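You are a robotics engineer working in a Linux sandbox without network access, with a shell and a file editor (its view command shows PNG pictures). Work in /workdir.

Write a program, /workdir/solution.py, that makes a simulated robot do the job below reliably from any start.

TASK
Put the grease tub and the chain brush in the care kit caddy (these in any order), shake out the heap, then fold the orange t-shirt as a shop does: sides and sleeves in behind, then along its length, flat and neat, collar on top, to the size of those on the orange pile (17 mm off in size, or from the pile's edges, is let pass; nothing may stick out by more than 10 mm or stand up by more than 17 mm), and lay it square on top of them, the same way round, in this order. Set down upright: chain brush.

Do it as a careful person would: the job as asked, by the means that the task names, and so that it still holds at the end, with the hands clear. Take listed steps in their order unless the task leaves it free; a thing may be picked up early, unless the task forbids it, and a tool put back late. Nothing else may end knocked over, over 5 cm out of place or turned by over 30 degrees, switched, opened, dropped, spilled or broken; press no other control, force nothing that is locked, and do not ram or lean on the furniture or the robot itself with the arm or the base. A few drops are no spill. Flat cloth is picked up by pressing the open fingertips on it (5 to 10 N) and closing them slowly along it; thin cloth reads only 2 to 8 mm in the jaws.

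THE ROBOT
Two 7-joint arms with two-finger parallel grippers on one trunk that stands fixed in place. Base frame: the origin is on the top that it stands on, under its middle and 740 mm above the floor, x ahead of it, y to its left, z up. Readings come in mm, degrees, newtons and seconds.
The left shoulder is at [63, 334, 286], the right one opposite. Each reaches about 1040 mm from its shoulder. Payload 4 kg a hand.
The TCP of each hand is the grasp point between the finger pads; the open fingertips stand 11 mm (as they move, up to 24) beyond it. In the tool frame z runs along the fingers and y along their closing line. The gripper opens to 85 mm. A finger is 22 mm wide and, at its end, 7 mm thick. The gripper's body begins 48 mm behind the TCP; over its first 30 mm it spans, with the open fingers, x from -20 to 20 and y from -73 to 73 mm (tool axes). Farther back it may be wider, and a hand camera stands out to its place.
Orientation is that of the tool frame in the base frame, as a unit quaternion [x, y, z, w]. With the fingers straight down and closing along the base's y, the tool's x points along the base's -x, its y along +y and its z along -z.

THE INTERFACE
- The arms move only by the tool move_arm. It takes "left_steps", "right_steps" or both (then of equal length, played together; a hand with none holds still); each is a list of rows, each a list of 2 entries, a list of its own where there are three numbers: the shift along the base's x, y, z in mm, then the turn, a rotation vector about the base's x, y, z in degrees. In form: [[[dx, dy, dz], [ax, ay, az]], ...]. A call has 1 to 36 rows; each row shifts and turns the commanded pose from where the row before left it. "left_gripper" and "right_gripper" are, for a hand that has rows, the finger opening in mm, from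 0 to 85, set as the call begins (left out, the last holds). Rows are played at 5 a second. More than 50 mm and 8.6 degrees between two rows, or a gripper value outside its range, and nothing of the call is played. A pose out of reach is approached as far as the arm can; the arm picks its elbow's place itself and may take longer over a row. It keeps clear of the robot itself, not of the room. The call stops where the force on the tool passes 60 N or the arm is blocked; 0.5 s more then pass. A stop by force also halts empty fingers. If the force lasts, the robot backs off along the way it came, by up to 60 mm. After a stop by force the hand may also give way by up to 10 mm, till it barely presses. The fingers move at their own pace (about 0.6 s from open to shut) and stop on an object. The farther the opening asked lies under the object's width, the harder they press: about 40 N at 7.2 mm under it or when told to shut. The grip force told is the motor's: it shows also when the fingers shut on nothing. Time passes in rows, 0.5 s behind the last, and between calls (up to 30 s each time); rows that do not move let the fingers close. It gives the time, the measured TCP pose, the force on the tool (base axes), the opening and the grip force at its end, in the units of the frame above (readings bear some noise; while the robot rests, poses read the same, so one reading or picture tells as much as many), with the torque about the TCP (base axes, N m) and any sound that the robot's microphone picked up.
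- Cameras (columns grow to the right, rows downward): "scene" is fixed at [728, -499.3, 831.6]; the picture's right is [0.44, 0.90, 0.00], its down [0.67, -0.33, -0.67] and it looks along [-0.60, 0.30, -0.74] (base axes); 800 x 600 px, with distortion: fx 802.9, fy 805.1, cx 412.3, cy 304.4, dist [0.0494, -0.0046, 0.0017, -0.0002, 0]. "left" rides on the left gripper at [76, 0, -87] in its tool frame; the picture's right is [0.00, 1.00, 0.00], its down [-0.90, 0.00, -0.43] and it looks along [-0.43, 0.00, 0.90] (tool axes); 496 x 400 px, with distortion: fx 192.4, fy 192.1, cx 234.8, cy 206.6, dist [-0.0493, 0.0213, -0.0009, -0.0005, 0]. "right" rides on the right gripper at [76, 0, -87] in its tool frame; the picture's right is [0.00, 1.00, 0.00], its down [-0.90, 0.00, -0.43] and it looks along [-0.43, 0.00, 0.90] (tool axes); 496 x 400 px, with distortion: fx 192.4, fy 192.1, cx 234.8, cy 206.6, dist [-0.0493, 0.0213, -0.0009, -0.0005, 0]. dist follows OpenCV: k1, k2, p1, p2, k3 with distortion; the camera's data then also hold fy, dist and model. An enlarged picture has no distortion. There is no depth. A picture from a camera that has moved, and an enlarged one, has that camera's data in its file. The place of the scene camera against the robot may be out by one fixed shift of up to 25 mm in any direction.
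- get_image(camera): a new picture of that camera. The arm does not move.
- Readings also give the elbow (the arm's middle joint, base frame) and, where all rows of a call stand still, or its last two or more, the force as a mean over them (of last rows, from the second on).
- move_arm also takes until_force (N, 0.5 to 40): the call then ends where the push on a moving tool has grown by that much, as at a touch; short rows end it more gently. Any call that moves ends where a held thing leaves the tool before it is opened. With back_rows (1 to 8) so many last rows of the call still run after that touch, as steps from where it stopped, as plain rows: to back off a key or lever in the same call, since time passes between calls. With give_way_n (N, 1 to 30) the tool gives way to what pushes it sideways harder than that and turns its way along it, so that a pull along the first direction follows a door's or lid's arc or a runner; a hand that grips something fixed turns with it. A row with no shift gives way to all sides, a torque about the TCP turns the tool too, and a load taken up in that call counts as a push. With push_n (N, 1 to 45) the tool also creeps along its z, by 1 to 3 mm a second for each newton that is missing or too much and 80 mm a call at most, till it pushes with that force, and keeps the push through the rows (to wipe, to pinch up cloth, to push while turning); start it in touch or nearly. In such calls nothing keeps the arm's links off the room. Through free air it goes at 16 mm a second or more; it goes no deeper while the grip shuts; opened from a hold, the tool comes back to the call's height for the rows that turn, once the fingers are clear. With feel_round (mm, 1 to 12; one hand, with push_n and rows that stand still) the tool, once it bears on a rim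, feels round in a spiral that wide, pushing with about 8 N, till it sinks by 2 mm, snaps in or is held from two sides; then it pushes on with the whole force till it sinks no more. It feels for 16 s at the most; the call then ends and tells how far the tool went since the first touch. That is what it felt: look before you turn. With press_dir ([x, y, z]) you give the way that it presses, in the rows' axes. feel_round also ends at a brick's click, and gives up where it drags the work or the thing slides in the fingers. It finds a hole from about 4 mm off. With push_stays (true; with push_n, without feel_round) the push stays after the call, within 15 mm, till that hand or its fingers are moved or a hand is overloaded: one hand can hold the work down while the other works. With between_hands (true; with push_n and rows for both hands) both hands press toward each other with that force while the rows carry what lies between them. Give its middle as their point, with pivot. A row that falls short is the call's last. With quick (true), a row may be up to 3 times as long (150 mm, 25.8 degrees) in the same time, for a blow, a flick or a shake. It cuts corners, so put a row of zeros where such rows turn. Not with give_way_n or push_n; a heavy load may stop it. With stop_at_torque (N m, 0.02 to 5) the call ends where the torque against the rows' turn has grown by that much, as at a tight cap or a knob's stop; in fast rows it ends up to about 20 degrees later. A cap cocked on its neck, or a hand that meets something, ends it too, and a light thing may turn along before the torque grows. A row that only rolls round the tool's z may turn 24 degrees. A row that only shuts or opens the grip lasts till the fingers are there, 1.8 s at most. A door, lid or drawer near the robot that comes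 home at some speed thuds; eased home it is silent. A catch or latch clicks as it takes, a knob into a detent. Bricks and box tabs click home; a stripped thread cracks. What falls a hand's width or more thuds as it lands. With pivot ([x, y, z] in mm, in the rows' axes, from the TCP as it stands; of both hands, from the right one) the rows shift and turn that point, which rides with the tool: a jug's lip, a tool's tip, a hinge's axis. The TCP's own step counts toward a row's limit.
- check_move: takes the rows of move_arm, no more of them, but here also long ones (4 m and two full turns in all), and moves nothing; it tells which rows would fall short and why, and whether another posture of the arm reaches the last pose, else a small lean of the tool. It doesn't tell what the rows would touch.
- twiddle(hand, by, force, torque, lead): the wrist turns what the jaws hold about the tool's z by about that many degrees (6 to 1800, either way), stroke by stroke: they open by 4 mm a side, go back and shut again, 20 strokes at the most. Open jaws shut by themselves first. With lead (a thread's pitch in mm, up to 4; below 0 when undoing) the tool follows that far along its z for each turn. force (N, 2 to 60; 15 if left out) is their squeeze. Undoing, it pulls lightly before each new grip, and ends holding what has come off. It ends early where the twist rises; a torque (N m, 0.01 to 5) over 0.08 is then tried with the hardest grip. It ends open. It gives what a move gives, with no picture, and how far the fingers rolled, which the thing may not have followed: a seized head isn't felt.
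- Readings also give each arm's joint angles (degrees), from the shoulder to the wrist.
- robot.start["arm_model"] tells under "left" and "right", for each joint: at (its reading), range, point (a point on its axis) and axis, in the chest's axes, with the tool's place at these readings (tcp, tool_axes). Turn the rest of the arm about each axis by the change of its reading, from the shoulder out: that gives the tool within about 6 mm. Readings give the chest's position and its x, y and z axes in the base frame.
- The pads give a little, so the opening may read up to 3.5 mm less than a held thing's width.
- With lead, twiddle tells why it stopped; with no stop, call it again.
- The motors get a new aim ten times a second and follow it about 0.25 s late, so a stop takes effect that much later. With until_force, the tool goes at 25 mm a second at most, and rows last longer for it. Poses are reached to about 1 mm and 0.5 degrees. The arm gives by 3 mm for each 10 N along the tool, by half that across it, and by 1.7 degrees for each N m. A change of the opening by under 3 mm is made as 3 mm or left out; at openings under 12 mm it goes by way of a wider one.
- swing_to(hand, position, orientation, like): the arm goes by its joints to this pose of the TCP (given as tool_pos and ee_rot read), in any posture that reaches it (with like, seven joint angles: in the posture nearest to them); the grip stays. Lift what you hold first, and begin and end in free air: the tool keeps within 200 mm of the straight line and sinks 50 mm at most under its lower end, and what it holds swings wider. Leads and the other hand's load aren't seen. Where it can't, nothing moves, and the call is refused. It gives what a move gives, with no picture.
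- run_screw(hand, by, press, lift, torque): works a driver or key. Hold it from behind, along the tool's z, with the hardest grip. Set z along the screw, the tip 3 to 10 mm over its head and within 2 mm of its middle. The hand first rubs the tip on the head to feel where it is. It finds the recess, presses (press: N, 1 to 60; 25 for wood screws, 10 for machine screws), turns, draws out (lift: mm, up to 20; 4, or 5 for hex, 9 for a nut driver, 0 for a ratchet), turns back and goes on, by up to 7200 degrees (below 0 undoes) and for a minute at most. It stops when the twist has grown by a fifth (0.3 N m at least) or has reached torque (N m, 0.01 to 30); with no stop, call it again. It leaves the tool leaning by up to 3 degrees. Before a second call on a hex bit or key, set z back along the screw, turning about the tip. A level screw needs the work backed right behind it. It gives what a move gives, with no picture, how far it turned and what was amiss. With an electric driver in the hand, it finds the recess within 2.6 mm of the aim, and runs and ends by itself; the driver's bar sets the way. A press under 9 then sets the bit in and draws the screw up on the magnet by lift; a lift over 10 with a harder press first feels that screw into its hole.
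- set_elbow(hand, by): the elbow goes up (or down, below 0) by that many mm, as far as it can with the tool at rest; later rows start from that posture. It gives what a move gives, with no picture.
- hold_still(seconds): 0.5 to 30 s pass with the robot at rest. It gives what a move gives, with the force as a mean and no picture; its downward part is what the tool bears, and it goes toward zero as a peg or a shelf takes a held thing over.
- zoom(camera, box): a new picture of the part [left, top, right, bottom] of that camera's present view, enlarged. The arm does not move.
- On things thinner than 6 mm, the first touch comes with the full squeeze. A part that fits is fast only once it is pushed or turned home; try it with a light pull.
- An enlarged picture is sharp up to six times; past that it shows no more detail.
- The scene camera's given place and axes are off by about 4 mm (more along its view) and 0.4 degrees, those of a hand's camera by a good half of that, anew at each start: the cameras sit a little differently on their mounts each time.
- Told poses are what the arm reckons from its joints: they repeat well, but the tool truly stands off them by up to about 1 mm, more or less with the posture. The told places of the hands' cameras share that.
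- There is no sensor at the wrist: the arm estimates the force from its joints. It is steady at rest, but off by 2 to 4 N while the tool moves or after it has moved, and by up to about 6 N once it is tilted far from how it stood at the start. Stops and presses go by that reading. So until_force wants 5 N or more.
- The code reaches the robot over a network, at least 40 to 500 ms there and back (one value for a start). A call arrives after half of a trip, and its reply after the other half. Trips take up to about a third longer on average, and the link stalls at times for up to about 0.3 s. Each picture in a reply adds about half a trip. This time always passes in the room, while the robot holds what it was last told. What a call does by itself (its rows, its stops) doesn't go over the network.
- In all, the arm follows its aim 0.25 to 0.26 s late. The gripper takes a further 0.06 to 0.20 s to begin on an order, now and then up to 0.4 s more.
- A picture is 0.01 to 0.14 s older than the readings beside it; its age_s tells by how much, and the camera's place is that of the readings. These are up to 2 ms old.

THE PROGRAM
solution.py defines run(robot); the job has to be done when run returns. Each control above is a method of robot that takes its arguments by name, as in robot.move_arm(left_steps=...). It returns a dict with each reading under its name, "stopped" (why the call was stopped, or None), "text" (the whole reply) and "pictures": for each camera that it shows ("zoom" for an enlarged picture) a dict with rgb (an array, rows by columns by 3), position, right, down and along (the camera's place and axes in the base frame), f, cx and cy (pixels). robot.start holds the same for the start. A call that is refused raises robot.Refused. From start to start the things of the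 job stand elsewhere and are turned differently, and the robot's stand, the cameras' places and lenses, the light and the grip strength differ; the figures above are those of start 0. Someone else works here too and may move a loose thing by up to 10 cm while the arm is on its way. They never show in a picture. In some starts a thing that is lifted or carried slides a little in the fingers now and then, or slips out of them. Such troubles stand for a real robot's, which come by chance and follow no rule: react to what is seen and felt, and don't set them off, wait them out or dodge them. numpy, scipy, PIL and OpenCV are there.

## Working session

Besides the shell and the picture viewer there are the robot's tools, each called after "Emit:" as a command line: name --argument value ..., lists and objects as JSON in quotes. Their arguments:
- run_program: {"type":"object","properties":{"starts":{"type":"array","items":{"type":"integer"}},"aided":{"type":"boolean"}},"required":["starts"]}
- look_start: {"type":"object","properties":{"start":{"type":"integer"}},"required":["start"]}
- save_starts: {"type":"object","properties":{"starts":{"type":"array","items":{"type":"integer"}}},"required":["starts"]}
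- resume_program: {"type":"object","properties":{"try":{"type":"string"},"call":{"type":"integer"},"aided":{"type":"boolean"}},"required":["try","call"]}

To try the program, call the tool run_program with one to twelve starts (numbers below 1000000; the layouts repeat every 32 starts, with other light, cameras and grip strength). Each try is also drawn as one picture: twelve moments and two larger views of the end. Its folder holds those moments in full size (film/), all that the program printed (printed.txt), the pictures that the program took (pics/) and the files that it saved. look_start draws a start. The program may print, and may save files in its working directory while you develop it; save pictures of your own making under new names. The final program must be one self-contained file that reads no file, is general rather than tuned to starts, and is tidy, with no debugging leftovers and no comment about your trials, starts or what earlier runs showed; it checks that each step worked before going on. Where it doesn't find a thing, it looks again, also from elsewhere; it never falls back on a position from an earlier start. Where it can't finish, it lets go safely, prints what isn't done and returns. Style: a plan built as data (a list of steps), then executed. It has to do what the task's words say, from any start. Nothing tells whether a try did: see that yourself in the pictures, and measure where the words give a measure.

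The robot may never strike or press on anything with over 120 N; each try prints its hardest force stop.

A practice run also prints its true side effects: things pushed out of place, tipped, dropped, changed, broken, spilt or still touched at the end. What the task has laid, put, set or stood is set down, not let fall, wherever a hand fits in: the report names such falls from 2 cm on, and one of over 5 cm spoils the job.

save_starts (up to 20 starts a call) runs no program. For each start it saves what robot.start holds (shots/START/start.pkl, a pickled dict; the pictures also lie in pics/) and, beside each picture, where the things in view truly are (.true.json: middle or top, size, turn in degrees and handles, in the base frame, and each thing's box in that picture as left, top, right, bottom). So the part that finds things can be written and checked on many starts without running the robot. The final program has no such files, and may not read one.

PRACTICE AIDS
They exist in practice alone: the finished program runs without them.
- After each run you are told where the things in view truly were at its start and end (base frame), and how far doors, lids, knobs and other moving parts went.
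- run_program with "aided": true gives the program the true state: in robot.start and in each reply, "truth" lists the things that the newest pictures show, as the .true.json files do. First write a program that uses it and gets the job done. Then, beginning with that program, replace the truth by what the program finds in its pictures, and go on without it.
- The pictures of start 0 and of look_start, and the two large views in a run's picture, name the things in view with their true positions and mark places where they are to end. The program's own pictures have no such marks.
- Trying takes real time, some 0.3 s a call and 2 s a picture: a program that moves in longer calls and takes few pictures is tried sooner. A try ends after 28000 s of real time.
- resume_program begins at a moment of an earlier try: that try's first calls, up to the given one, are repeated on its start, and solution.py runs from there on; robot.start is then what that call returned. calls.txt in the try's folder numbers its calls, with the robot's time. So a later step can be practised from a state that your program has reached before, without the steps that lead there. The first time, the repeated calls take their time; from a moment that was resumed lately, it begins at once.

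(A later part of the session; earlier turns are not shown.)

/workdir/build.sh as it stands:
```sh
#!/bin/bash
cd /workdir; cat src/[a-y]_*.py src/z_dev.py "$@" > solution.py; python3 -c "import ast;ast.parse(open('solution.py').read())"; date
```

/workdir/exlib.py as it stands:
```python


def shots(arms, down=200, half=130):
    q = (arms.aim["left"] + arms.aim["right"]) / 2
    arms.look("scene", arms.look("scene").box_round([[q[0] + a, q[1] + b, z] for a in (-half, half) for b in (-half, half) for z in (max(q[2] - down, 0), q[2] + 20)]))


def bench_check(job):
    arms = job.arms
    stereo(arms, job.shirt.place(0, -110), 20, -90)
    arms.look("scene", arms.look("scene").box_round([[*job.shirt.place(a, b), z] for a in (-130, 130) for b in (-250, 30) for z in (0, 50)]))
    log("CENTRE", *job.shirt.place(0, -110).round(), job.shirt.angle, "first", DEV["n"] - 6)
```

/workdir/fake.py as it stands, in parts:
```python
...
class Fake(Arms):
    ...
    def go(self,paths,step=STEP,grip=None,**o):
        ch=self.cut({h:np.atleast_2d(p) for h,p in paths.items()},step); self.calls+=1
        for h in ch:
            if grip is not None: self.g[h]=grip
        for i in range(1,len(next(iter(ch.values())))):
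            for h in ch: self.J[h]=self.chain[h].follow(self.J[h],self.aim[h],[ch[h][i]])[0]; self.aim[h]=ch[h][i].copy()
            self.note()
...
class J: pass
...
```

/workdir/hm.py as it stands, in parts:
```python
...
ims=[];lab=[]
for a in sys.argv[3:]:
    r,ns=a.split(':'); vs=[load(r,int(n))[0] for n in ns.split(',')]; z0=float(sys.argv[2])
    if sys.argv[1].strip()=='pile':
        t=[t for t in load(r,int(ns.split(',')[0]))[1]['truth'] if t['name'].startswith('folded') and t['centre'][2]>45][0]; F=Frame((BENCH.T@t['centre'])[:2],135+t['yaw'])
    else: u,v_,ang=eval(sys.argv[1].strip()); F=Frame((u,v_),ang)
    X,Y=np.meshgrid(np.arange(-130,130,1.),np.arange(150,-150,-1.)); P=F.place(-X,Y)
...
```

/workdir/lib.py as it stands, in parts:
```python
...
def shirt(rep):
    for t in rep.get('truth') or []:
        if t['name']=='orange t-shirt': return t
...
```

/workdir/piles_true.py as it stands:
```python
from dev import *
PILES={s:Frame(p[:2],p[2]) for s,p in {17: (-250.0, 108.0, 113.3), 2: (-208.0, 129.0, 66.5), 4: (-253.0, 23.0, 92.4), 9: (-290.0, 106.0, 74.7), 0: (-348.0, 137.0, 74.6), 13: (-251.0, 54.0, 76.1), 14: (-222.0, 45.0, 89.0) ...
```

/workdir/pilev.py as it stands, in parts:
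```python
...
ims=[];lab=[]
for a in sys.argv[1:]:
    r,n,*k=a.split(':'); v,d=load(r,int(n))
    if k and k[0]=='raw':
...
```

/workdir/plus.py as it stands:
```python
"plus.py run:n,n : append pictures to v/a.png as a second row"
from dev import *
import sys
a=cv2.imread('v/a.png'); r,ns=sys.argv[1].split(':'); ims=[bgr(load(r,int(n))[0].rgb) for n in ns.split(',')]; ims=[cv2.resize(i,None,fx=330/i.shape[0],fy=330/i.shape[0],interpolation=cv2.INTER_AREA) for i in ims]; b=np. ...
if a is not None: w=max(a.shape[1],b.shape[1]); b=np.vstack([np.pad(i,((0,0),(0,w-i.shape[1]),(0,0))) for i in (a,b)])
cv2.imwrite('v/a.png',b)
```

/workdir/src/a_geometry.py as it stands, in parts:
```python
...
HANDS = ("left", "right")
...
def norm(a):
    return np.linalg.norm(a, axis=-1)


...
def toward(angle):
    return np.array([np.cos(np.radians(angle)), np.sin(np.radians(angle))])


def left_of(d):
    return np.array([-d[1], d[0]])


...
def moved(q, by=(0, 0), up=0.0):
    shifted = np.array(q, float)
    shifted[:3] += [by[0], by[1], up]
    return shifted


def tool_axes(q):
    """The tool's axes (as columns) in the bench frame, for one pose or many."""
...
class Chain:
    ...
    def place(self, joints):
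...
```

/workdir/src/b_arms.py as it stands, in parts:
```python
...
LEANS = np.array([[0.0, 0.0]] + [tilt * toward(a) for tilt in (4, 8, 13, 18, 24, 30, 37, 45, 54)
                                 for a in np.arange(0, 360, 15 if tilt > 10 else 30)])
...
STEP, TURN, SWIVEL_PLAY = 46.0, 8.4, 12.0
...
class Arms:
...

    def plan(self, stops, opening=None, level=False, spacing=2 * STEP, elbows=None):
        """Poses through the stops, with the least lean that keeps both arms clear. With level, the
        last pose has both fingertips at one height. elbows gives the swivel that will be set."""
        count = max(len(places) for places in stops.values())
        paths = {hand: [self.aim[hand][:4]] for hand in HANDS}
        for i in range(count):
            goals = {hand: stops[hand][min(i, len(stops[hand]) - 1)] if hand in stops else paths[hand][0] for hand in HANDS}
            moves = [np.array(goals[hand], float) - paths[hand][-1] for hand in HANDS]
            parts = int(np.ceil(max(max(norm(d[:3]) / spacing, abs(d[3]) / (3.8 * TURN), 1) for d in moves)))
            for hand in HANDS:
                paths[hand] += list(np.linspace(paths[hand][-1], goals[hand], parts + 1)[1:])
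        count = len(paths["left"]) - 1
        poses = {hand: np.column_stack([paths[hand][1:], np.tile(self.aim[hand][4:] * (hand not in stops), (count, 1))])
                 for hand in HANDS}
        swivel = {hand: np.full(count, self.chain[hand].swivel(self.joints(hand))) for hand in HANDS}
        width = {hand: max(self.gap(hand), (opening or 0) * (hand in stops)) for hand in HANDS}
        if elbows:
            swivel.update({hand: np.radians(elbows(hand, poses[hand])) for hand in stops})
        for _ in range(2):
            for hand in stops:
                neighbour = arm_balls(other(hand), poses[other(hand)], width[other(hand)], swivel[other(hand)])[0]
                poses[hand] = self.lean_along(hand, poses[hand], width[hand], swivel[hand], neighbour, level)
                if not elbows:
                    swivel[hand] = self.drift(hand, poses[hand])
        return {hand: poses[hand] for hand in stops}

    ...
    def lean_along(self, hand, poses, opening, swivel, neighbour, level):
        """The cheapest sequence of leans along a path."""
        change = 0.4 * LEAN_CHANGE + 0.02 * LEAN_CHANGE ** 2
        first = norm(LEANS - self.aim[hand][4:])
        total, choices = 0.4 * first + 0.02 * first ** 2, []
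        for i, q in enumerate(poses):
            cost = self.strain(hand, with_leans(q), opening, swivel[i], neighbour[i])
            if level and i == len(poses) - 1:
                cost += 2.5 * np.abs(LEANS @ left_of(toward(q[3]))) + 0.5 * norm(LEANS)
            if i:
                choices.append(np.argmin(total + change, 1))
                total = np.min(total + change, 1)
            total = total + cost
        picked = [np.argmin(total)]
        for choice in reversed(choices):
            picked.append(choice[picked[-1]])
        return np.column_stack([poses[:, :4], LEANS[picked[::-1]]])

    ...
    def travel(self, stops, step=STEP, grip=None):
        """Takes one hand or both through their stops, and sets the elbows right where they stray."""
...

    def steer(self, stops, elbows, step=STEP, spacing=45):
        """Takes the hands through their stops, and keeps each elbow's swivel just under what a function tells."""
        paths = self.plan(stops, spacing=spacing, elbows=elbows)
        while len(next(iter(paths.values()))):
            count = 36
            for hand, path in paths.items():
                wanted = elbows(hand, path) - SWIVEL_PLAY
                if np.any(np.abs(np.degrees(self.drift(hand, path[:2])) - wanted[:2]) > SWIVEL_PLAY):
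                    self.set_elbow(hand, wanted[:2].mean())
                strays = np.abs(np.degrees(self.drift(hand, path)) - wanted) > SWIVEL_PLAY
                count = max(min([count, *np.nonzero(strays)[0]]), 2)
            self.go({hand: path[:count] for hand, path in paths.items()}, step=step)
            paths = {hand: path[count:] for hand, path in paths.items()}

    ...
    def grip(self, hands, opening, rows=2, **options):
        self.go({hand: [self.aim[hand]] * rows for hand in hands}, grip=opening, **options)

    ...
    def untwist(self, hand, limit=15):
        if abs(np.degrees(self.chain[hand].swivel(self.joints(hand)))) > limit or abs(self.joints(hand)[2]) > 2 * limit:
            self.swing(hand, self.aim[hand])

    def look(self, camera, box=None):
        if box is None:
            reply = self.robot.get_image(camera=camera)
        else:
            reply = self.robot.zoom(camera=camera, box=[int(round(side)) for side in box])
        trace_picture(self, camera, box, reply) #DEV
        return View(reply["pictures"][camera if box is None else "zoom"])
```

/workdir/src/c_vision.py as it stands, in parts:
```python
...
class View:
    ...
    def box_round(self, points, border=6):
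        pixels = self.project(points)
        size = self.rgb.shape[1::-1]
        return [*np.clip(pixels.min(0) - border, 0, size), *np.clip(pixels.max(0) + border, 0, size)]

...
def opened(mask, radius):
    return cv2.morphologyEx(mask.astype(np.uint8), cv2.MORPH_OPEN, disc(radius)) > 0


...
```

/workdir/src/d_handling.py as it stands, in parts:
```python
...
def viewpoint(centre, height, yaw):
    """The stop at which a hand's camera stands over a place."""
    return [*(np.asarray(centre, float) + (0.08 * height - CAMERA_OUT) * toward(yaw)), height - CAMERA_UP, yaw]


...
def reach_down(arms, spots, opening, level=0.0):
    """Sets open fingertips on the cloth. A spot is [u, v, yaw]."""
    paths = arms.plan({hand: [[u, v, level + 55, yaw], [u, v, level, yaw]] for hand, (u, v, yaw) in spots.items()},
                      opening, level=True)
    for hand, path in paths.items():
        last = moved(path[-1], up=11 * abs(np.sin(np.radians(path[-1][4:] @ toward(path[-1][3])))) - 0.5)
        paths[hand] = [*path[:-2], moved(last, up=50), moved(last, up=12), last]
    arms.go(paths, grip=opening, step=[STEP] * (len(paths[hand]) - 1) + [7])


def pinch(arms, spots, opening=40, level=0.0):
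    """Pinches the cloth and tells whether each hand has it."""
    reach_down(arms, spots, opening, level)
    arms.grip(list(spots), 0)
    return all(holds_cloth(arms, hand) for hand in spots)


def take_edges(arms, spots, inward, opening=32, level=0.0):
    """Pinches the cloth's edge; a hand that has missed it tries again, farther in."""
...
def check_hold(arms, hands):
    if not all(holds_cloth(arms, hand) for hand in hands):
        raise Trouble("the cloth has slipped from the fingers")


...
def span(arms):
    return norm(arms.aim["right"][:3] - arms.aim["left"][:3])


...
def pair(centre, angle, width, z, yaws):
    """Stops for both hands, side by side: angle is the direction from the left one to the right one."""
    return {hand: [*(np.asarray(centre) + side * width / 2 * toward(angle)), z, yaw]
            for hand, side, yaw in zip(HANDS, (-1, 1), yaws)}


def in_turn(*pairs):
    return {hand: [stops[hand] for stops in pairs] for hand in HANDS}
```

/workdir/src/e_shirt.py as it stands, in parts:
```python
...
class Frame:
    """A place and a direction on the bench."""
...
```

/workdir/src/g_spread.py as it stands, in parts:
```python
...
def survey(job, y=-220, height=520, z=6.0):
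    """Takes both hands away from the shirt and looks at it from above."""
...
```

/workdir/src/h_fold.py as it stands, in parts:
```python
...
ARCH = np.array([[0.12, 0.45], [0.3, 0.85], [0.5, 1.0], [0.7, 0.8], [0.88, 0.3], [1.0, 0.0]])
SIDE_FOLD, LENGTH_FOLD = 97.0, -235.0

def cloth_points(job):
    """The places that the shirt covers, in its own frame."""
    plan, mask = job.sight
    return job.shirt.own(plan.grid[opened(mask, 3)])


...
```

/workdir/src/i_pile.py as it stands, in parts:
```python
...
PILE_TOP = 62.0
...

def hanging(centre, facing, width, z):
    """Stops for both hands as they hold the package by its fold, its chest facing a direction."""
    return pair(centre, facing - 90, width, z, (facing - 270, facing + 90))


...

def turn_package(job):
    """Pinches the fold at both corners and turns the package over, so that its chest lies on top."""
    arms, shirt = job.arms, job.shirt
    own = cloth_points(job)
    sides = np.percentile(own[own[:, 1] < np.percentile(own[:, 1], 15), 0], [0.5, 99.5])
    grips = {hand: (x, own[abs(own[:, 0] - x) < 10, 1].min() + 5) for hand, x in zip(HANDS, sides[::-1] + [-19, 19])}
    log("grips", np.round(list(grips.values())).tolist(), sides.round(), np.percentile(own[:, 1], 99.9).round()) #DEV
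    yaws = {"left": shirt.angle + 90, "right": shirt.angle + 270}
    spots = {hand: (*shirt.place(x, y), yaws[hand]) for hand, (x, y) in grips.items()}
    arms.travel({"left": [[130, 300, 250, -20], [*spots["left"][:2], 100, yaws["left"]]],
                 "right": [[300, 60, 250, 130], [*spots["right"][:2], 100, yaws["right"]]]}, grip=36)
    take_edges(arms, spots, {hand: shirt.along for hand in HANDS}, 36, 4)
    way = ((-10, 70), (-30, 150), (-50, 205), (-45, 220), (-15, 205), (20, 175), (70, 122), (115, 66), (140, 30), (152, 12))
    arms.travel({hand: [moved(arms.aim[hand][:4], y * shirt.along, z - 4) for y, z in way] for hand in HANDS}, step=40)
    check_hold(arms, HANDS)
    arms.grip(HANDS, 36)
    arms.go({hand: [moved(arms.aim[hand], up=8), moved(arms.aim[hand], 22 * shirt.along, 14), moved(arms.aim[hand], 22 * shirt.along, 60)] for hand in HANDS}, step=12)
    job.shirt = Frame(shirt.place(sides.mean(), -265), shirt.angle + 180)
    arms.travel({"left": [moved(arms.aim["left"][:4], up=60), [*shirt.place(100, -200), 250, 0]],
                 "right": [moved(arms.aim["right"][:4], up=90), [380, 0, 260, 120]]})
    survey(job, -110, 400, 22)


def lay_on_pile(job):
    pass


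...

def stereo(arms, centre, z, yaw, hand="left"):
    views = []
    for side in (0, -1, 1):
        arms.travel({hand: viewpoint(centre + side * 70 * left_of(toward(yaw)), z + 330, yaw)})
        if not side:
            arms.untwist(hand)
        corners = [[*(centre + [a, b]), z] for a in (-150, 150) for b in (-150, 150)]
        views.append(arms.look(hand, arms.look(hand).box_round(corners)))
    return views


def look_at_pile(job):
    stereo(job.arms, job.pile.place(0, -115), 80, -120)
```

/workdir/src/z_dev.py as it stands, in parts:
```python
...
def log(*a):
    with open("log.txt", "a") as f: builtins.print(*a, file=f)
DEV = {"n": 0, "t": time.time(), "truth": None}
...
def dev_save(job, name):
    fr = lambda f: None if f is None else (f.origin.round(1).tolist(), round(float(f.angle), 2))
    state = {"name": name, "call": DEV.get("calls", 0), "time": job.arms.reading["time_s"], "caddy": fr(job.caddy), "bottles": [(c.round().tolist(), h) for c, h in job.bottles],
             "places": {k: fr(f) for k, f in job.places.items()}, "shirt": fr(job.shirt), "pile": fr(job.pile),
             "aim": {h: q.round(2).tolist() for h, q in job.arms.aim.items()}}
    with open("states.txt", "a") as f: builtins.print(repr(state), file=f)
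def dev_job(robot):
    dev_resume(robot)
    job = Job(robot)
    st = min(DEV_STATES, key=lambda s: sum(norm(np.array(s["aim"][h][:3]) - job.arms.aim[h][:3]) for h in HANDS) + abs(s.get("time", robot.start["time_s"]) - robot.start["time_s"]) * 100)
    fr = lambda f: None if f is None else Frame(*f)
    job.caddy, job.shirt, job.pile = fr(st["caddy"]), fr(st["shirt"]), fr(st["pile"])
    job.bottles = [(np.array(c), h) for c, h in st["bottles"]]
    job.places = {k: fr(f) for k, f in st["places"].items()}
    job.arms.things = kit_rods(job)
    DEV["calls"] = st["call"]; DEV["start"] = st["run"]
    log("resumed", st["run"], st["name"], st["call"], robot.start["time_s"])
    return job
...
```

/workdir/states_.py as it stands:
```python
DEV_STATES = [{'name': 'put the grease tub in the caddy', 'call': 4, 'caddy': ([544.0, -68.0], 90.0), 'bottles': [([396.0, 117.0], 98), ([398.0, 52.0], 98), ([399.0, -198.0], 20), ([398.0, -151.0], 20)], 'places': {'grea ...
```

View /workdir/v/a.png

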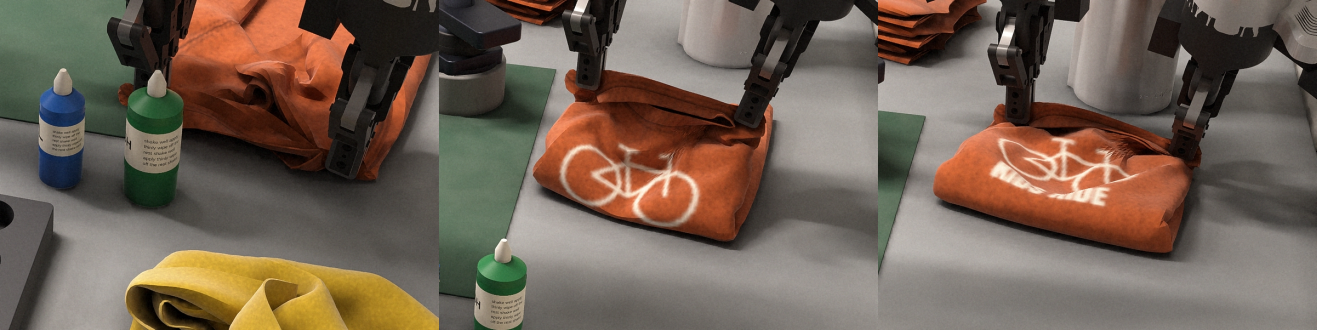

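```bash
cd /workdir && cp src/i_pile.py old_i_pile_H.py && python3 - <<'EOF'
s=open('src/i_pile.py').read()
a=s.index('def hanging(')
b=s.index('def turn_package(')
new='''def package_outline(points, angle):
    """The frame (at the middle) and the size of the rectangle that a folded shirt fills."""
    def box(turn):
        return np.percentile(Frame((0, 0), turn).own(points), [2.5, 97.5], axis=0)

    angle = min(angle + np.arange(-14, 14.1, 0.5), key=lambda turn: np.prod(np.diff(box(turn), axis=0)))
    low, high = box(angle)
    return Frame(Frame((0, 0), angle).place(*(low + high) / 2), angle), (high - low) / 0.95


def abreast(frame, width, z):
    """Stops for both hands at the sides of a folded shirt."""
    return pair(frame.origin, frame.angle - 90, width, z, (frame.angle - 180, frame.angle))


def take_package(job):
    """Pinches the folded shirt at the middle of both sides."""
    arms = job.arms
    plan, mask = survey(job, -110, 400, 16)
    middle, size = package_outline(plan.grid[opened(mask, 3)], job.shirt.angle)
    own = middle.own(plan.grid[opened(mask, 3)])
    sides = np.percentile(own[abs(own[:, 1]) < 14, 0], [99.5, 0.5])
    log("package", middle.origin.round(), middle.angle, size.round(), sides.round()) #DEV
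    width = sides[0] - sides[1] - 30
    middle = Frame(middle.place(sides.mean(), 0), middle.angle)
    arms.travel({"left": [*middle.place(150, 60), 240, middle.angle - 180]}, grip=42)
    arms.travel({"right": [[330, 200, 240, 130], [*middle.place(-120, -40), 200, middle.angle]]}, grip=42)
    arms.steer(in_turn(abreast(middle, width + 30, 90)), round_the_post)
    reach_down(arms, {hand: (u, v, yaw) for hand, (u, v, _, yaw) in abreast(middle, width, 0).items()}, 42, 3)
    inward = {"left": -middle.across, "right": middle.across}
    for opening, by in ((30, 6), (18, 6), (0, 4)):
        arms.go({hand: moved(arms.aim[hand], by * inward[hand]) for hand in HANDS}, grip=opening)
    arms.go({hand: moved(arms.aim[hand], -4 * inward[hand], 60) for hand in HANDS}, step=20)
    check_hold(arms, HANDS)
    return middle


def lay_on_pile(job):
    arms = job.arms
    middle = take_package(job)
    width, goal = span(arms), Frame(job.pile.place(0, -110), job.pile.angle)
    way = [Frame(middle.origin, middle.angle), Frame((10, 165), 130), Frame((-110, 85), 110), Frame(goal.place(0, 30), goal.angle)]
    arms.steer(in_turn(*[abreast(frame, width, 240) for frame in way], abreast(goal, width, 190)), round_the_post, step=35, spacing=70)
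    check_hold(arms, HANDS)
    shots(arms) #DEV
    arms.steer(in_turn(abreast(goal, width, PILE_TOP + 12)), round_the_post, step=16)
    shots(arms) #DEV
    arms.grip(HANDS, 26)
    arms.steer(in_turn(abreast(goal, width + 16, PILE_TOP + 19), abreast(goal, width + 56, PILE_TOP + 21), abreast(goal, width + 56, PILE_TOP + 70)), round_the_post, step=14)
    arms.steer(in_turn(abreast(Frame(goal.place(0, 60), goal.angle), width + 56, 220)), round_the_post, spacing=70)
    arms.steer({"right": [[-50, 110, 260, 120], [200, 150, 300, 120]]}, round_the_post, spacing=70)


'''
c=s.index('def lay_on_pile(job):\n    pass')
d=s.index('def stereo(')
s=s[:a]+new+s[b:c]+s[d:]
open('src/i_pile.py','w').write(s)
e=open('exlib.py').read()
open('src/z_dev.py','a').write(e); open('exlib.py','w').write('')
EOF
cat fake.py; cat mkstate.py; cat runs/042_start9/states.txt | cut -c1-80; tail -3 runs/042_start9/calls.txt | cut -c1-100
```

```text
exec(open('/workdir/piles_true.py').read())
class Fake(Arms):
    def __init__(self,aim,sw):
        self.chain={h:Chain(h,DEV_MODEL[h]) for h in HANDS}; self.things=np.zeros((0,7)); self.aim={h:np.array(aim[h],float) for h in HANDS}
        self.J={h:self.chain[h].posture(self.aim[h],sw[h]) for h in HANDS}; self.g={h:6 for h in HANDS}; self.worst={}; self.calls=0; self.maxj={h:np.zeros(7) for h in HANDS}
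    def joints(self,h): return self.J[h]
    def gap(self,h): return self.g[h]
    def measured(self,h): return self.aim[h].copy()
    def note(self):
        sw={h:self.chain[h].swivel(self.J[h]) for h in HANDS}
        for h in HANDS:
            c=clearances(h,self.aim[h],self.g[h],sw[h],self.things,self.other_arm(h)); self.maxj[h]=np.maximum(self.maxj[h],abs(self.J[h]))
            for k,v in c.items():
                if v[0]<self.worst.get(h[0]+'.'+k,(12,))[0]: self.worst[h[0]+'.'+k]=(int(v[0]),self.aim[h].round().astype(int).tolist(),int(np.degrees(sw[h])))
    def go(self,paths,step=STEP,grip=None,**o):
        ch=self.cut({h:np.atleast_2d(p) for h,p in paths.items()},step); self.calls+=1
        for h in ch:
            if grip is not None: self.g[h]=grip
        for i in range(1,len(next(iter(ch.values())))):
            for h in ch: self.J[h]=self.chain[h].follow(self.J[h],self.aim[h],[ch[h][i]])[0]; self.aim[h]=ch[h][i].copy()
            self.note()
    def swing(self,h,q,swivel=0.): self.aim[h]=np.array(q,float); self.J[h]=self.chain[h].posture(self.aim[h],swivel); self.calls+=1; self.note()
    def set_elbow(self,h,s): self.swing(h,self.aim[h],max(s,10) if h=="left" else s)
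class J: pass
if __name__=='__main__':
  import sys
  for s,p in sorted(PILES.items(),key=lambda i:i[1].origin[1]):
    if sys.argv[1:] and str(s) not in sys.argv[1:]: continue
    job=J(); job.arms=A=Fake({'left':[230,120,290,-104,0,18],'right':[258,260,290,256,0,0]},{'left':0,'right':-30}); job.pile=p; t=time.time()
    carry_to_pile(job,150); mid=[(A.aim[h][4:]@np.c_[p.across,p.along]).round().astype(int).tolist() for h in HANDS]; lower_onto_pile(job,150); end=[(A.aim[h][4:]@np.c_[p.across,p.along]).round().astype(int).tolist() for h in HANDS]; release(job)
    print(s,p.place(0,-107).round(),round(p.angle),A.calls,'%.1fs'%(time.time()-t),mid,end,[A.maxj[h][[0,5,6]].astype(int).tolist() for h in HANDS],str(A.worst).replace(' ',''))
import sys,glob
S=[]
for r in sys.argv[1:]:
    for d in glob.glob('runs/'+r+('' if 'start' in r else '_*')):
        T={int(l.split()[0]):float(l.split()[1]) for l in open(d+'/calls.txt') if l[0].isdigit()}
        for l in open(d+'/states.txt'):
            s=eval(l); s['run']=d[5:]
            if s['call'] in T and s['caddy']: s.setdefault('time',T[s['call']]); S.append(s)
open('states_.py','w').write('\nDEV_STATES = '+repr(S)+'\n')
{'name': 'folded', 'call': 103, 'time': 212.9, 'caddy': ([546.0, -68.6], 90.0), 
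112 220.0 s zoom
113 220.2 s get_image
114 220.3 s zoom
```

```bash
cd /workdir && python3 - <<'EOF'
s=open('src/i_pile.py').read()
s=s.replace("""    check_hold(arms, HANDS)
    return middle
""","""    check_hold(arms, HANDS)
    job.shirt = Frame(middle.place(0, 110), middle.angle)
""").replace("""    middle = take_package(job)
    width, goal""","""    width, goal""").replace("way = [Frame(middle.origin, middle.angle),","way = [Frame(job.shirt.place(0, -110), job.shirt.angle),")
open('src/i_pile.py','w').write(s)
s=open('fake.py').read()
a=s.index("    job=J();")
s=s[:a]+'''    job=J(); M=Frame((40,230),166); st=abreast(M,136,60); job.shirt=Frame(M.place(0,110),166)
    job.arms=A=Fake({h:[*st[h],0,0] for h in HANDS},{'left':0,'right':-50}); job.pile=p; t=time.time(); L=[]
    import dev; dev.shots=lambda A,*a: L.append([(A.aim[h][4:]@np.c_[p.across,p.along]).round().astype(int).tolist() for h in HANDS]); lay_on_pile.__globals__['shots']=dev.shots
    A.grip=lambda hs,o,**k: A.g.update({h:o for h in hs}); lay_on_pile(job)
    print(s,p.place(0,-107).round(),round(p.angle),A.calls,'%.1fs'%(time.time()-t),L,str({k:v for k,v in A.worst.items() if v[0]<8}).replace(' ',''))
'''
open('fake.py','w').write(s)
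EOF
./build.sh; head -5 fake.py | cut -c1-100; head -3 piles_true.py | cut -c1-200; cat dev.py | head; timeout 500 python3 fake.py 17 9 0 8 13 14 18 20 2>&1 | cut -c1-330
```

```text
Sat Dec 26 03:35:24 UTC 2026
exec(open('/workdir/piles_true.py').read())
class Fake(Arms):
    def __init__(self,aim,sw):
        self.chain={h:Chain(h,DEV_MODEL[h]) for h in HANDS}; self.things=np.zeros((0,7)); self.aim={
        self.J={h:self.chain[h].posture(self.aim[h],sw[h]) for h in HANDS}; self.g={h:6 for h in HAN
from dev import *
PILES={s:Frame(p[:2],p[2]) for s,p in {17: (-250.0, 108.0, 113.3), 2: (-208.0, 129.0, 66.5), 4: (-253.0, 23.0, 92.4), 9: (-290.0, 106.0, 74.7), 0: (-348.0, 137.0, 74.6), 13: (-251.0, 54.0, 76.1), 14: 
import glob
for _f in sorted(glob.glob('/workdir/src/[a-y]_*.py'))+['/workdir/src/z_dev.py']: exec(compile(open(_f).read(),_f,'exec'))
from mont import mont
def run_dir(r): return sorted(glob.glob('/workdir/runs/'+r+'*'))[0] if '_' not in r else '/workdir/runs/'+r
def load(r,n):
    d=pickle.load(open(run_dir(r)+'/p%03d.pkl'%n,'rb')); p=d['pic']
    if p['rgb'].ndim<3: p['rgb']=cv2.imdecode(p['rgb'],1)
    return View(p),d
def bgr(x): return np.ascontiguousarray(x[:,:,::-1])
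def pim(plan): return np.ascontiguousarray(plan.rgb[::-1,:,::-1])
14 [-224.  -62.] 89 22 0.9s [[[-7, 4], [0, -8]], [[-7, 4], [-4, -7]]] {'r.post':(5,[-128,-67,95,89,29,-29],-79),'r.joints':(5,[-128,-67,108,89,32,-32],-79)}
8 [-218.  -49.] 66 20 0.9s [[[-7, 3], [-5, -12]], [[-12, 5], [-6, -5]]] {'r.post':(4,[-132,-91,108,66,13,-3],-67)}
13 [-277.  -50.] 76 22 1.0s [[[-8, 2], [-1, -4]], [[-8, 2], [0, 0]]] {}
18 [-234.  -27.] 66 21 1.0s [[[-5, 7], [1, -8]], [[-4, 2], [1, -8]]] {}
20 [-284.   -5.] 102 20 1.0s [[[-7, -11], [0, 0]], [[-6, -5], [0, 0]]] {}
9 [-318.    3.] 75 22 1.0s [[[-8, 2], [0, 0]], [[-8, 2], [0, 0]]] {}
17 [-208.   10.] 113 18 0.9s [[[-5, -12], [0, 0]], [[-5, -6], [0, 0]]] {}
0 [-376.   34.] 75 21 1.0s [[[-6, -6], [0, 0]], [[-6, -6], [0, 0]]] {}
```

```bash
cd /workdir && python3 mkstate.py 030 042 && cat > ex22.py <<'EOF'


def run(robot):
    job = dev_job(robot); arms = job.arms; DEV["calls"] = 114
    job.pile = Frame((-290, 106), 74.7)
    for x, y in ((72, -150), (72, -185), (72, -115), (40, -130), (55, -40)):
        u, v = job.shirt.place(x, y)
        arms.travel({"left": [u, v, 75, -45]}, grip=22)
        arms.go({"left": [moved(arms.aim["left"], up=-70)] * 2 + [arms.aim["left"]]}, step=24)
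    bench_check(job)
    take_package(job)
    dev_save(job, "held")
    lay_on_pile(job)
    dev_save(job, "laid")
    look_at_pile(job)
    arms.look("scene", arms.look("scene").box_round([[*job.pile.place(a, b), z] for a in (-130, 130) for b in (-250, 30) for z in (0, 110)]))
    log("PILE", DEV["n"] - 6)
EOF
./build.sh states_.py ex22.py
cat > two.sh <<'EOF'
#!/bin/bash
# two.sh RUN [pics] : all bench and pile checks of a run side by side
rm -f v/a.png v/b.png; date; grep -v "pic \|^#" runs/$1/log.txt | cut -c1-170 | tail -${N:-8}; grep "^#" runs/$1/log.txt | grep "TIGHT\|>" | sed 's/ sw.*TIGHT/ TIGHT/' | cut -c1-150 | tail -${T:-4}; tail -3 runs/$1/printed.txt | cut -c1-200
A=""
while read -r k a b c d e; do
  if [ "$k" = CENTRE ]; then A="$A $1:$e,$((e+2)),$((e+4)):$a,$b,$c"; else A="$A $1:$a,$((a+2)),$((a+4)):pile"; fi
done < <(grep "^CENTRE\|^PILE" runs/$1/log.txt)
[ -n "$A" ] && python3 hm2.py $A
[ -n "$2" ] && python3 plus.py $1:$2 2>/dev/null
true
EOF
python3 - <<'EOF'
s=open('/workdir/hm.py').read()
s=s.replace("for a in sys.argv[3:]:\n    r,ns=a.split(':');","for a in sys.argv[1:]:\n    r,ns,w=a.split(':'); a=r+':'+ns;").replace("z0=float(sys.argv[2])","z0=62 if w=='pile' else 0").replace("sys.argv[1].strip()=='pile'","w=='pile'").replace("eval(sys.argv[1].strip())","eval(w)")
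open('/workdir/hm2.py','w').write(s)
EOF
```

```text
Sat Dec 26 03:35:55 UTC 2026
```

Emit:
resume_program --try "042_start9" --call 114 --aided true

```text
start 9: the program crashed; ended at 276 s after 31 calls; force stops 0; side effects: none; picture: runs/044_start9/film.png
truly, at the start (base frame, mm): grease tub middle [285.0, -294.0, 19.0], turned -27.0 degrees; care kit caddy top [304.0, -471.0, 4.0], turned -45.0 degrees; chain brush middle [216.0, -347.0, 18.0], turned -57.0 degrees; orange t-shirt middle [384.0, -10.0, 22.0], its own corners (two of the hem, then the upper outer ends) [[329.0, -1.0, 3.0], [391.0, -8.0, 2.0], [376.0, -80.0, 1.0], [412.0, 110.0, 2.0]], the middle of its top edge [442.0, -7.0, 2.0], 22% lying open; care kit caddy middle [334.0, -441.0, 11.0], turned -45.0 degrees; wash bottle middle [364.0, -206.0, 49.0], turned -45.0 degrees; yellow polishing cloth middle [517.0, -226.0, 16.0], its own corners [[541.0, -240.0, 1.0], [475.0, -301.0, 1.0], [583.0, -285.0, 48.0], [618.0, -148.0, 1.0]], 27% lying open; oil bottle middle [320.0, -250.0, 44.0], turned -45.0 degrees
truly, at the end (base frame, mm): grease tub middle [354.0, -462.0, 23.0], turned -27.0 degrees; care kit caddy top [304.0, -471.0, 4.0], turned -45.0 degrees; chain brush middle [270.0, -468.0, 22.0], turned -56.0 degrees; orange t-shirt middle [184.0, 145.0, 15.0], its own corners (two of the hem, then the upper outer ends) [[115.0, 217.0, 15.0], [160.0, 247.0, 9.0], [188.0, 147.0, 5.0], [180.0, 139.0, 4.0]], the middle of its top edge [130.0, 230.0, 26.0], 28% lying open; folded orange t-shirt middle [-210.0, 226.0, 31.0], turned -60.0 degrees; folded orange t-shirt middle [-222.0, 226.0, 52.0], turned -61.0 degrees; folded orange t-shirt middle [-220.0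, 229.0, 10.0], turned -63.0 degrees; wash bottle middle [364.0, -206.0, 49.0], turned -45.0 degrees; oil bottle middle [320.0, -250.0, 44.0], turned -45.0 degrees
Traceback (most recent call last):
  File "solution.py", line 1461, in run
    take_package(job)
    ~~~~~~~~~~~~^^^^^
  File "solution.py", line 1248, in take_package
    reach_down(arms, {hand: (u, v, yaw) for hand, (u, v, _, yaw) in abreast(middle, width, 0).items()}, 42, 3)
    ~~~~~~~~~~^^^^^^^^^^^^^^^^^^^^^^^^^^^^^^^^^^^^^^^^^^^^^^^^^^^^^^^^^^^^^^^^^^^^^^^^^^^^^^^^^^^^^^^^^^^^^^^^
  File "solution.py", line 652, in reach_down
    arms.go(paths, grip=opening, step=[STEP] * (len(paths[hand]) - 1) + [7])
    ~~~~~~~^^^^^^^^^^^^^^^^^^^^^^^^^^^^^^^^^^^^^^^^^^^^^^^^^^^^^^^^^^^^^^^^^
  File "solution.py", line 429, in go
    raise Trouble(reply["stopped"] or "a pose was out of reach")
<run_path>.Trouble: a pose was out of reach
```

```bash
cd /workdir && ./two.sh 044_start9 12,14,22;  grep -o "gap [0-9.]*" runs/044_start9/log.txt | uniq | tr '\n' ' ' | sed 's/gap //g'
```

```text
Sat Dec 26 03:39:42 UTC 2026
resumed 030_start4 fold the shirt along its length 93 220.3
CENTRE 267.0 174.0 -14.6 first 2
package [ 19. 234.] -13.6 [192. 204.] [ 97. -97.]
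   > right hand out of reach, approached as far as the arm can: row 5 (row 5: the arm would meet the robot's body; short by 4.0 mm and 4.0 degrees)
#144 l  3 r  2 t269.5 [42, 328, 90, -193, -15, 26] e0.6 F [-1, 0, 0] gap 41.9  TIGHT {'joints': (-6, 3)}
#144 r  3 r  2 t269.5 [-4, 140, 90, -14, -9, 15] e0.2 F [-1, -1, 3] gap 43.2  TIGHT {'post': (6, 1)}
#145 l  8 r  5 t275.7 [38, 314, 54, -194, 0, 30] e50.4 F [1, 0, -1] gap 41.9  TIGHT {'joints': (-6, 0)}
#145 r  8 r  5 t275.7 [0, 153, 61, -14, 25, 8] e53.3 F [-1, -1, 1] gap 43.2  TIGHT {'post': (-44, 4)}
  File "solution.py", line 429, in go
    raise Trouble(reply["stopped"] or "a pose was out of reach")
<run_path>.Trouble: a pose was out of reach
22.1 40.3 41.9 43.2 41.9 43.2 41.9 43.2 41.9 43.2 Traceback (most recent call last):
  File "/workdir/hm2.py", line 14, in <module>
    print(a,'%.1fs'%(time.time()-t0),'pct 5,25,50,75,95,99.5',np.percentile(H[inner]-z0,[5,25,50,75,95,99.5]).round(0))
                                                              ~~~~~~~~~~~~~^^^^^^^^^^^^^^^^^^^^^^^^^^^^^^^^^^
    return _quantile_unchecked(
        a, q, axis, out, overwrite_input, method, keepdims, weights)
    return _ureduce(a,
                    func=_quantile_ureduce_func,
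    ...<5 lines>...
                    overwrite_input=overwrite_input,
                    method=method)
    r = func(a, **kwargs)
    result = _quantile(arr,
                       quantiles=q,
    ...<2 lines>...
                       out=out,
                       weights=wgt)
    slices_having_nans = np.isnan(arr[-1, ...])
                                  ~~~^^^^^^^^^
IndexError: index -1 is out of bounds for axis 0 with size 0
```

View /workdir/v/a.png

```text
The path /workdir/v/a.png does not exist. Please provide a valid path.
```

```bash
cd /workdir && python3 - <<'EOF'
s=open('src/z_dev.py').read()
s=s.replace("def dev_job(robot):","def dev_job(robot, run='', name=''):").replace("st = min(DEV_STATES, key","st = min([s for s in DEV_STATES if run in s['run'] and name in s['name']], key")
open('src/z_dev.py','w').write(s)
EOF
sed -i 's/dev_job(robot)/dev_job(robot, "042", "folded")/' ex22.py; ./build.sh states_.py ex22.py
```

```text
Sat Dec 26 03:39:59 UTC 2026
```

Emit:
resume_program --try "042_start9" --call 114 --aided true

```text
start 9: the program ran to its end; ended at 334 s after 80 calls; force stops 0; side effects: none; picture: runs/045_start9/film.png
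truly, at the start (base frame, mm): grease tub middle [285.0, -294.0, 19.0], turned -27.0 degrees; care kit caddy top [304.0, -471.0, 4.0], turned -45.0 degrees; chain brush middle [216.0, -347.0, 18.0], turned -57.0 degrees; orange t-shirt middle [384.0, -10.0, 22.0], its own corners (two of the hem, then the upper outer ends) [[329.0, -1.0, 3.0], [391.0, -8.0, 2.0], [376.0, -80.0, 1.0], [412.0, 110.0, 2.0]], the middle of its top edge [442.0, -7.0, 2.0], 22% lying open; care kit caddy middle [334.0, -441.0, 11.0], turned -45.0 degrees; wash bottle middle [364.0, -206.0, 49.0], turned -45.0 degrees; yellow polishing cloth middle [517.0, -226.0, 16.0], its own corners [[541.0, -240.0, 1.0], [475.0, -301.0, 1.0], [583.0, -285.0, 48.0], [618.0, -148.0, 1.0]], 27% lying open; oil bottle middle [320.0, -250.0, 44.0], turned -45.0 degrees
truly, at the end (base frame, mm): grease tub middle [354.0, -462.0, 23.0], turned -27.0 degrees; care kit caddy top [304.0, -471.0, 4.0], turned -45.0 degrees; chain brush middle [270.0, -468.0, 22.0], turned -56.0 degrees; orange t-shirt middle [-216.0, 196.0, 68.0], its own corners (two of the hem, then the upper outer ends) [[-74.0, 200.0, 47.0], [-126.0, 118.0, 11.0], [-204.0, 167.0, 68.0], [-249.0, 317.0, 43.0]], the middle of its top edge [-148.0, 277.0, 64.0], 30% lying open; folded orange t-shirt middle [-222.0, 226.0, 52.0], turned -61.0 degrees; folded orange t-shirt middle [-210.0, 226.0, 31.0], turned -60.0 degrees; folded orange t-shirt middle [-220.0, 229.0, 10.0], turned -63.0 degrees; wash bottle middle [364.0, -206.0, 49.0], turned -45.0 degrees; oil bottle middle [320.0, -250.0, 44.0], turned -45.0 degrees
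```

```bash
cd /workdir && ./two.sh 045_start9 12,14,22 2>&1 | tail -20;  grep -o "gap [0-9.]*" runs/045_start9/log.txt | uniq | tr '\n' ' ' | sed 's/gap //g'
```

```text
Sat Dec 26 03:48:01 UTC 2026
resumed 042_start9 folded 103 220.3
CENTRE 27.0 235.0 166.41 first 2
package [ 17. 233.] 164.91 [193. 196.] [ 98. -97.]
PILE 16
#172 elbow right by -51 sw -59 -> -77 want -74 [  85.   70.  -86.   76.   70.   92. -131.] 313.3 [-0.7  0.8 -0.6  0.3  0.1  0.4]  []
#177 elbow left by 11 sw 16 -> 11 want 5 [157.  26. -24. 124.  22.  37. -47.] 317.3 [ 0.1  0.8 -0.4  0.2 -0.1 -0.1]  []
#179 elbow right by 80 sw -77 -> -49 want -55 [  86.   53.  -63.   81.   48.   75. -122.] 321.0 [ 0.2  0.9 -0.5  0.2  0.1 -0.1]  []
#182 elbow right by 42 sw -56 -> -37 want -40 [ 64.  36. -61.  82.  32.  80. -66.] 325.6 [ 0.1 -0.3 -0.6  0.2  0.1 -0. ]  []
045_start9:2,4,6 1.9s pct 5,25,50,75,95,99.5 [12. 20. 24. 28. 29. 32.]
045_start9:16,18,20 1.6s pct 5,25,50,75,95,99.5 [ 4. 14. 23. 29. 40. 42.]
22.1 40.3 41.9 43.2 41.9 43.2 41.9 43.2 42.2 43.6 29.7 30.0 16.8 18.5 6.3 5.9 5.0 5.6 5.0 5.6 5.0 5.6 4.3 5.6 4.3 5.6 4.3 5.6 4.3 5.6 4.3 5.6 4.3 5.6 4.3 5.6 25.7 26.4 25.7 26.4 25.7 26.4 25.7 
```

View /workdir/v/a.png

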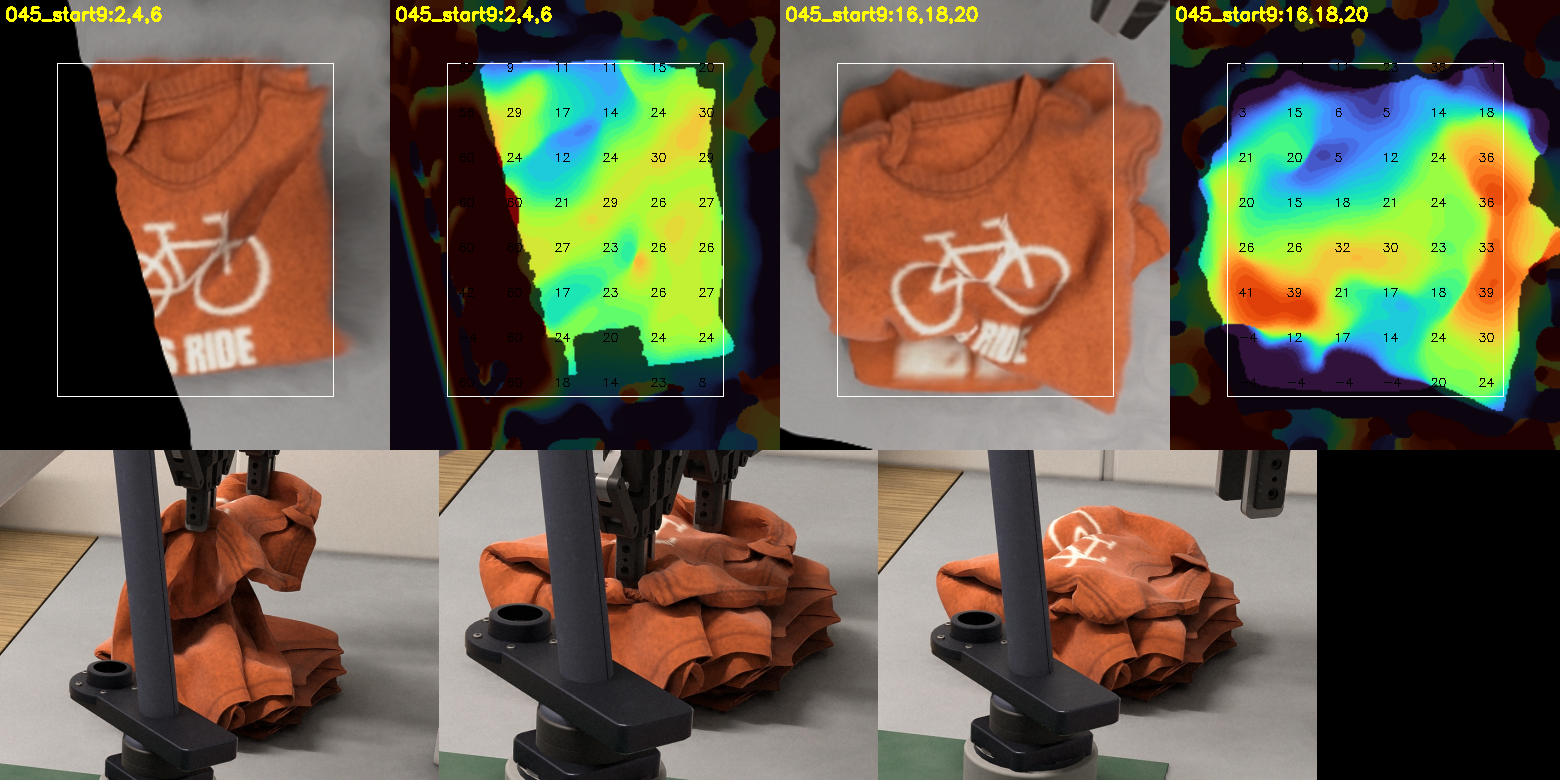

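```bash
cd /workdir && python3 - <<'EOF'
s=open('src/b_arms.py').read()
s=s.replace("""    def plan(self, stops, opening=None, level=False, spacing=2 * STEP, elbows=None):
        \"\"\"Poses through the stops, with the least lean that keeps both arms clear. With level, the
        last pose has both fingertips at one height. elbows gives the swivel that will be set.\"\"\"""","""    def plan(self, stops, opening=None, cant=None, spacing=2 * STEP, elbows=None):
        \"\"\"Poses through the stops, with the least lean that keeps both arms clear. cant is the lean
        along the closing line that the last pose should have. elbows gives the swivel that will be set.\"\"\"""")
s=s.replace("neighbour, level)","neighbour, cant)").replace("""            if level and i == len(poses) - 1:
                cost += 2.5 * np.abs(LEANS @ left_of(toward(q[3]))) + 0.5 * norm(LEANS)""","""            if cant is not None and i == len(poses) - 1:
                cost += 3 * np.abs(LEANS @ left_of(toward(q[3])) - cant) + 0.5 * norm(LEANS)""")
s=s.replace("def steer(self, stops, elbows, step=STEP, spacing=45):","def steer(self, stops, elbows, step=STEP, spacing=45, cant=None):").replace("self.plan(stops, spacing=spacing, elbows=elbows)","self.plan(stops, cant=cant, spacing=spacing, elbows=elbows)")
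open('src/b_arms.py','w').write(s)
s=open('src/d_handling.py').read()
s=s.replace("opening, level=True)","opening, cant=0)")
s=s.replace("def pinch(arms,","""def grazing(q, opening):
    \"\"\"The pose at the height at which the lower fingertip just meets the bench.\"\"\"
    x, y, z = np.abs(tool_axes(q)[2])
    return moved(q, up=11 * x + (opening / 2 + 7) * y - 13 * (opening / 85) ** 2 * z - q[2])


def pinch(arms,""")
open('src/d_handling.py','w').write(s)
s=open('src/i_pile.py').read()
a=s.index("    width = sides[0] - sides[1] - 30"); b=s.index("    check_hold(arms, HANDS)\n    job.shirt = Frame(middle")
s=s[:a]+'''    width = sides[0] - sides[1] - 33
    middle = Frame(middle.place(sides.mean(), 0), middle.angle)
    arms.travel({"left": [*middle.place(130, 60), 240, middle.angle - 180]}, grip=50)
    arms.travel({"right": [[330, 200, 240, 130], [*middle.place(-110, -40), 200, middle.angle]]}, grip=50)
    arms.steer(in_turn(abreast(middle, width + 10, 100), abreast(middle, width, 40)), round_the_post, cant=15)
    inward = {"left": -middle.across, "right": middle.across}
    arms.go({hand: grazing(arms.aim[hand], 50) for hand in HANDS}, step=10)
    for opening, by in ((38, 5), (26, 5), (15, 5), (0, 3)):
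        arms.go({hand: grazing(moved(arms.aim[hand], by * inward[hand]), max(opening, 10)) for hand in HANDS}, grip=opening)
    shots(arms) #DEV
    arms.go({hand: moved(arms.aim[hand], -4 * inward[hand], 60) for hand in HANDS}, step=20)
'''+s[b:]
s=s.replace("""    arms.grip(HANDS, 26)
    arms.steer(in_turn(abreast(goal, width + 16, PILE_TOP + 19), abreast(goal, width + 56, PILE_TOP + 21), abreast(goal, width + 56, PILE_TOP + 70)), round_the_post, step=14)
    arms.steer(in_turn(abreast(Frame(goal.place(0, 60), goal.angle), width + 56, 220))""","""    outward = {"left": goal.across, "right": -goal.across}
    arms.go({hand: [moved(arms.aim[hand], 8 * outward[hand], 3)] * 2 for hand in HANDS}, grip=40)
    arms.steer(in_turn(abreast(goal, width + 24, PILE_TOP + 22), abreast(goal, width + 64, PILE_TOP + 24), abreast(goal, width + 64, PILE_TOP + 70)), round_the_post, step=14)
    arms.steer(in_turn(abreast(Frame(goal.place(0, 60), goal.angle), width + 64, 220))""")
s=s.replace("""        arms.travel({hand: viewpoint(centre + side * 70""","""        arms.travel({hand: viewpoint(centre + side * 70""")
open('src/i_pile.py','w').write(s)
s=open('src/h_fold.py').read()
s+='''

def fold_collar_over(job):
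    """Turns the upper half over onto the lower one, so that the chest lies on top."""
    arms, shirt = job.arms, job.shirt
    own = cloth_points(job)
    sides = np.percentile(own[abs(own[:, 1] + 55) < 12, 0], [99.5, 0.5])
    middle = np.percentile(own[own[:, 1] < -380, 0], [99.5, 0.5]).mean()
    hem = np.percentile(own[:, 1], 0.5)
    grips = {hand: (x, own[abs(own[:, 0] - x) < 8, 1].max() - 6) for hand, x in zip(HANDS, sides + [-21, 21])}
    log("grips", np.round(list(grips.values())).tolist(), sides.round(), middle.round(), hem.round()) #DEV
    yaws = {"left": shirt.angle + 90, "right": shirt.angle + 270}
    spots = {hand: (*shirt.place(x, y), yaws[hand]) for hand, (x, y) in grips.items()}
    arms.travel({"left": [[230, 300, 250, -20], [*spots["left"][:2], 130, yaws["left"]]],
                 "right": [[330, 40, 250, 130], [*spots["right"][:2], 130, yaws["right"]]]}, grip=34)
    take_edges(arms, spots, {hand: -shirt.along for hand in HANDS}, 34, 1)
    top = hem + DRAG - 35

    def hands(share, z):
        return {hand: [*shirt.place(x + share * (middle - sides.mean()), y + share * (top - 2 * y)), z, yaws[hand]]
                for hand, (x, y) in grips.items()}

    arms.travel(in_turn(hands(0, 50), hands(0.02, 125), hands(0.2, 130), hands(0.5, 110)), step=30)
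    shots(arms, 120, 160) #DEV
    arms.travel(in_turn(hands(0.75, 78), hands(0.9, 48), hands(1, 22)), step=30)
    check_hold(arms, HANDS)
    arms.grip(HANDS, 34)
    arms.travel(in_turn(hands(1.09, 20), hands(1.09, 70)), step=14)
    job.shirt = Frame(shirt.place(middle, top), shirt.angle + 180)
    arms.travel({"left": [moved(arms.aim["left"][:4], up=60), [*shirt.place(100, -200), 250, 0]],
                 "right": [moved(arms.aim["right"][:4], up=90), [380, 0, 260, 120]]})


def pat(arms, hand, places, level, yaw):
    for u, v in places:
        arms.travel({hand: [u, v, level + 70, yaw]}, grip=22)
        arms.go({hand: [moved(arms.aim[hand], up=-64)] * 2 + [arms.aim[hand]]}, step=24)
'''
s=s.replace("SIDE_FOLD, LENGTH_FOLD = 97.0, -235.0","SIDE_FOLD, LENGTH_FOLD, DRAG = 97.0, -235.0, 65.0")
open('src/h_fold.py','w').write(s)
s=open('src/i_pile.py').read()
s=s.replace("""        if not side:
            arms.untwist(hand)""","""        if not side:
            arms.grip([hand], 60)
            arms.untwist(hand)""")
s=s.replace("    views = []\n    for side in (0, -1, 1):","    views = []\n    for side in (0, -1, 1):")
open('src/i_pile.py','w').write(s)
EOF
cat > ex23.py <<'EOF'


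def run(robot):
    job = dev_job(robot, "030_start9", "along its"); arms = job.arms
    job.pile = Frame((-290, 106), 74.7)
    survey(job)
    fold_collar_over(job)
    dev_save(job, "folded")
    bench_check(job)
    dev_save(job, "checked")
    take_package(job)
    dev_save(job, "held")
    arms.go({hand: moved(arms.aim[hand], up=90) for hand in HANDS}, step=25)
    arms.grip(HANDS, 0, rows=6)
    shots(arms)
EOF
./build.sh states_.py ex23.py
```

```text
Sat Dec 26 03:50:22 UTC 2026
```

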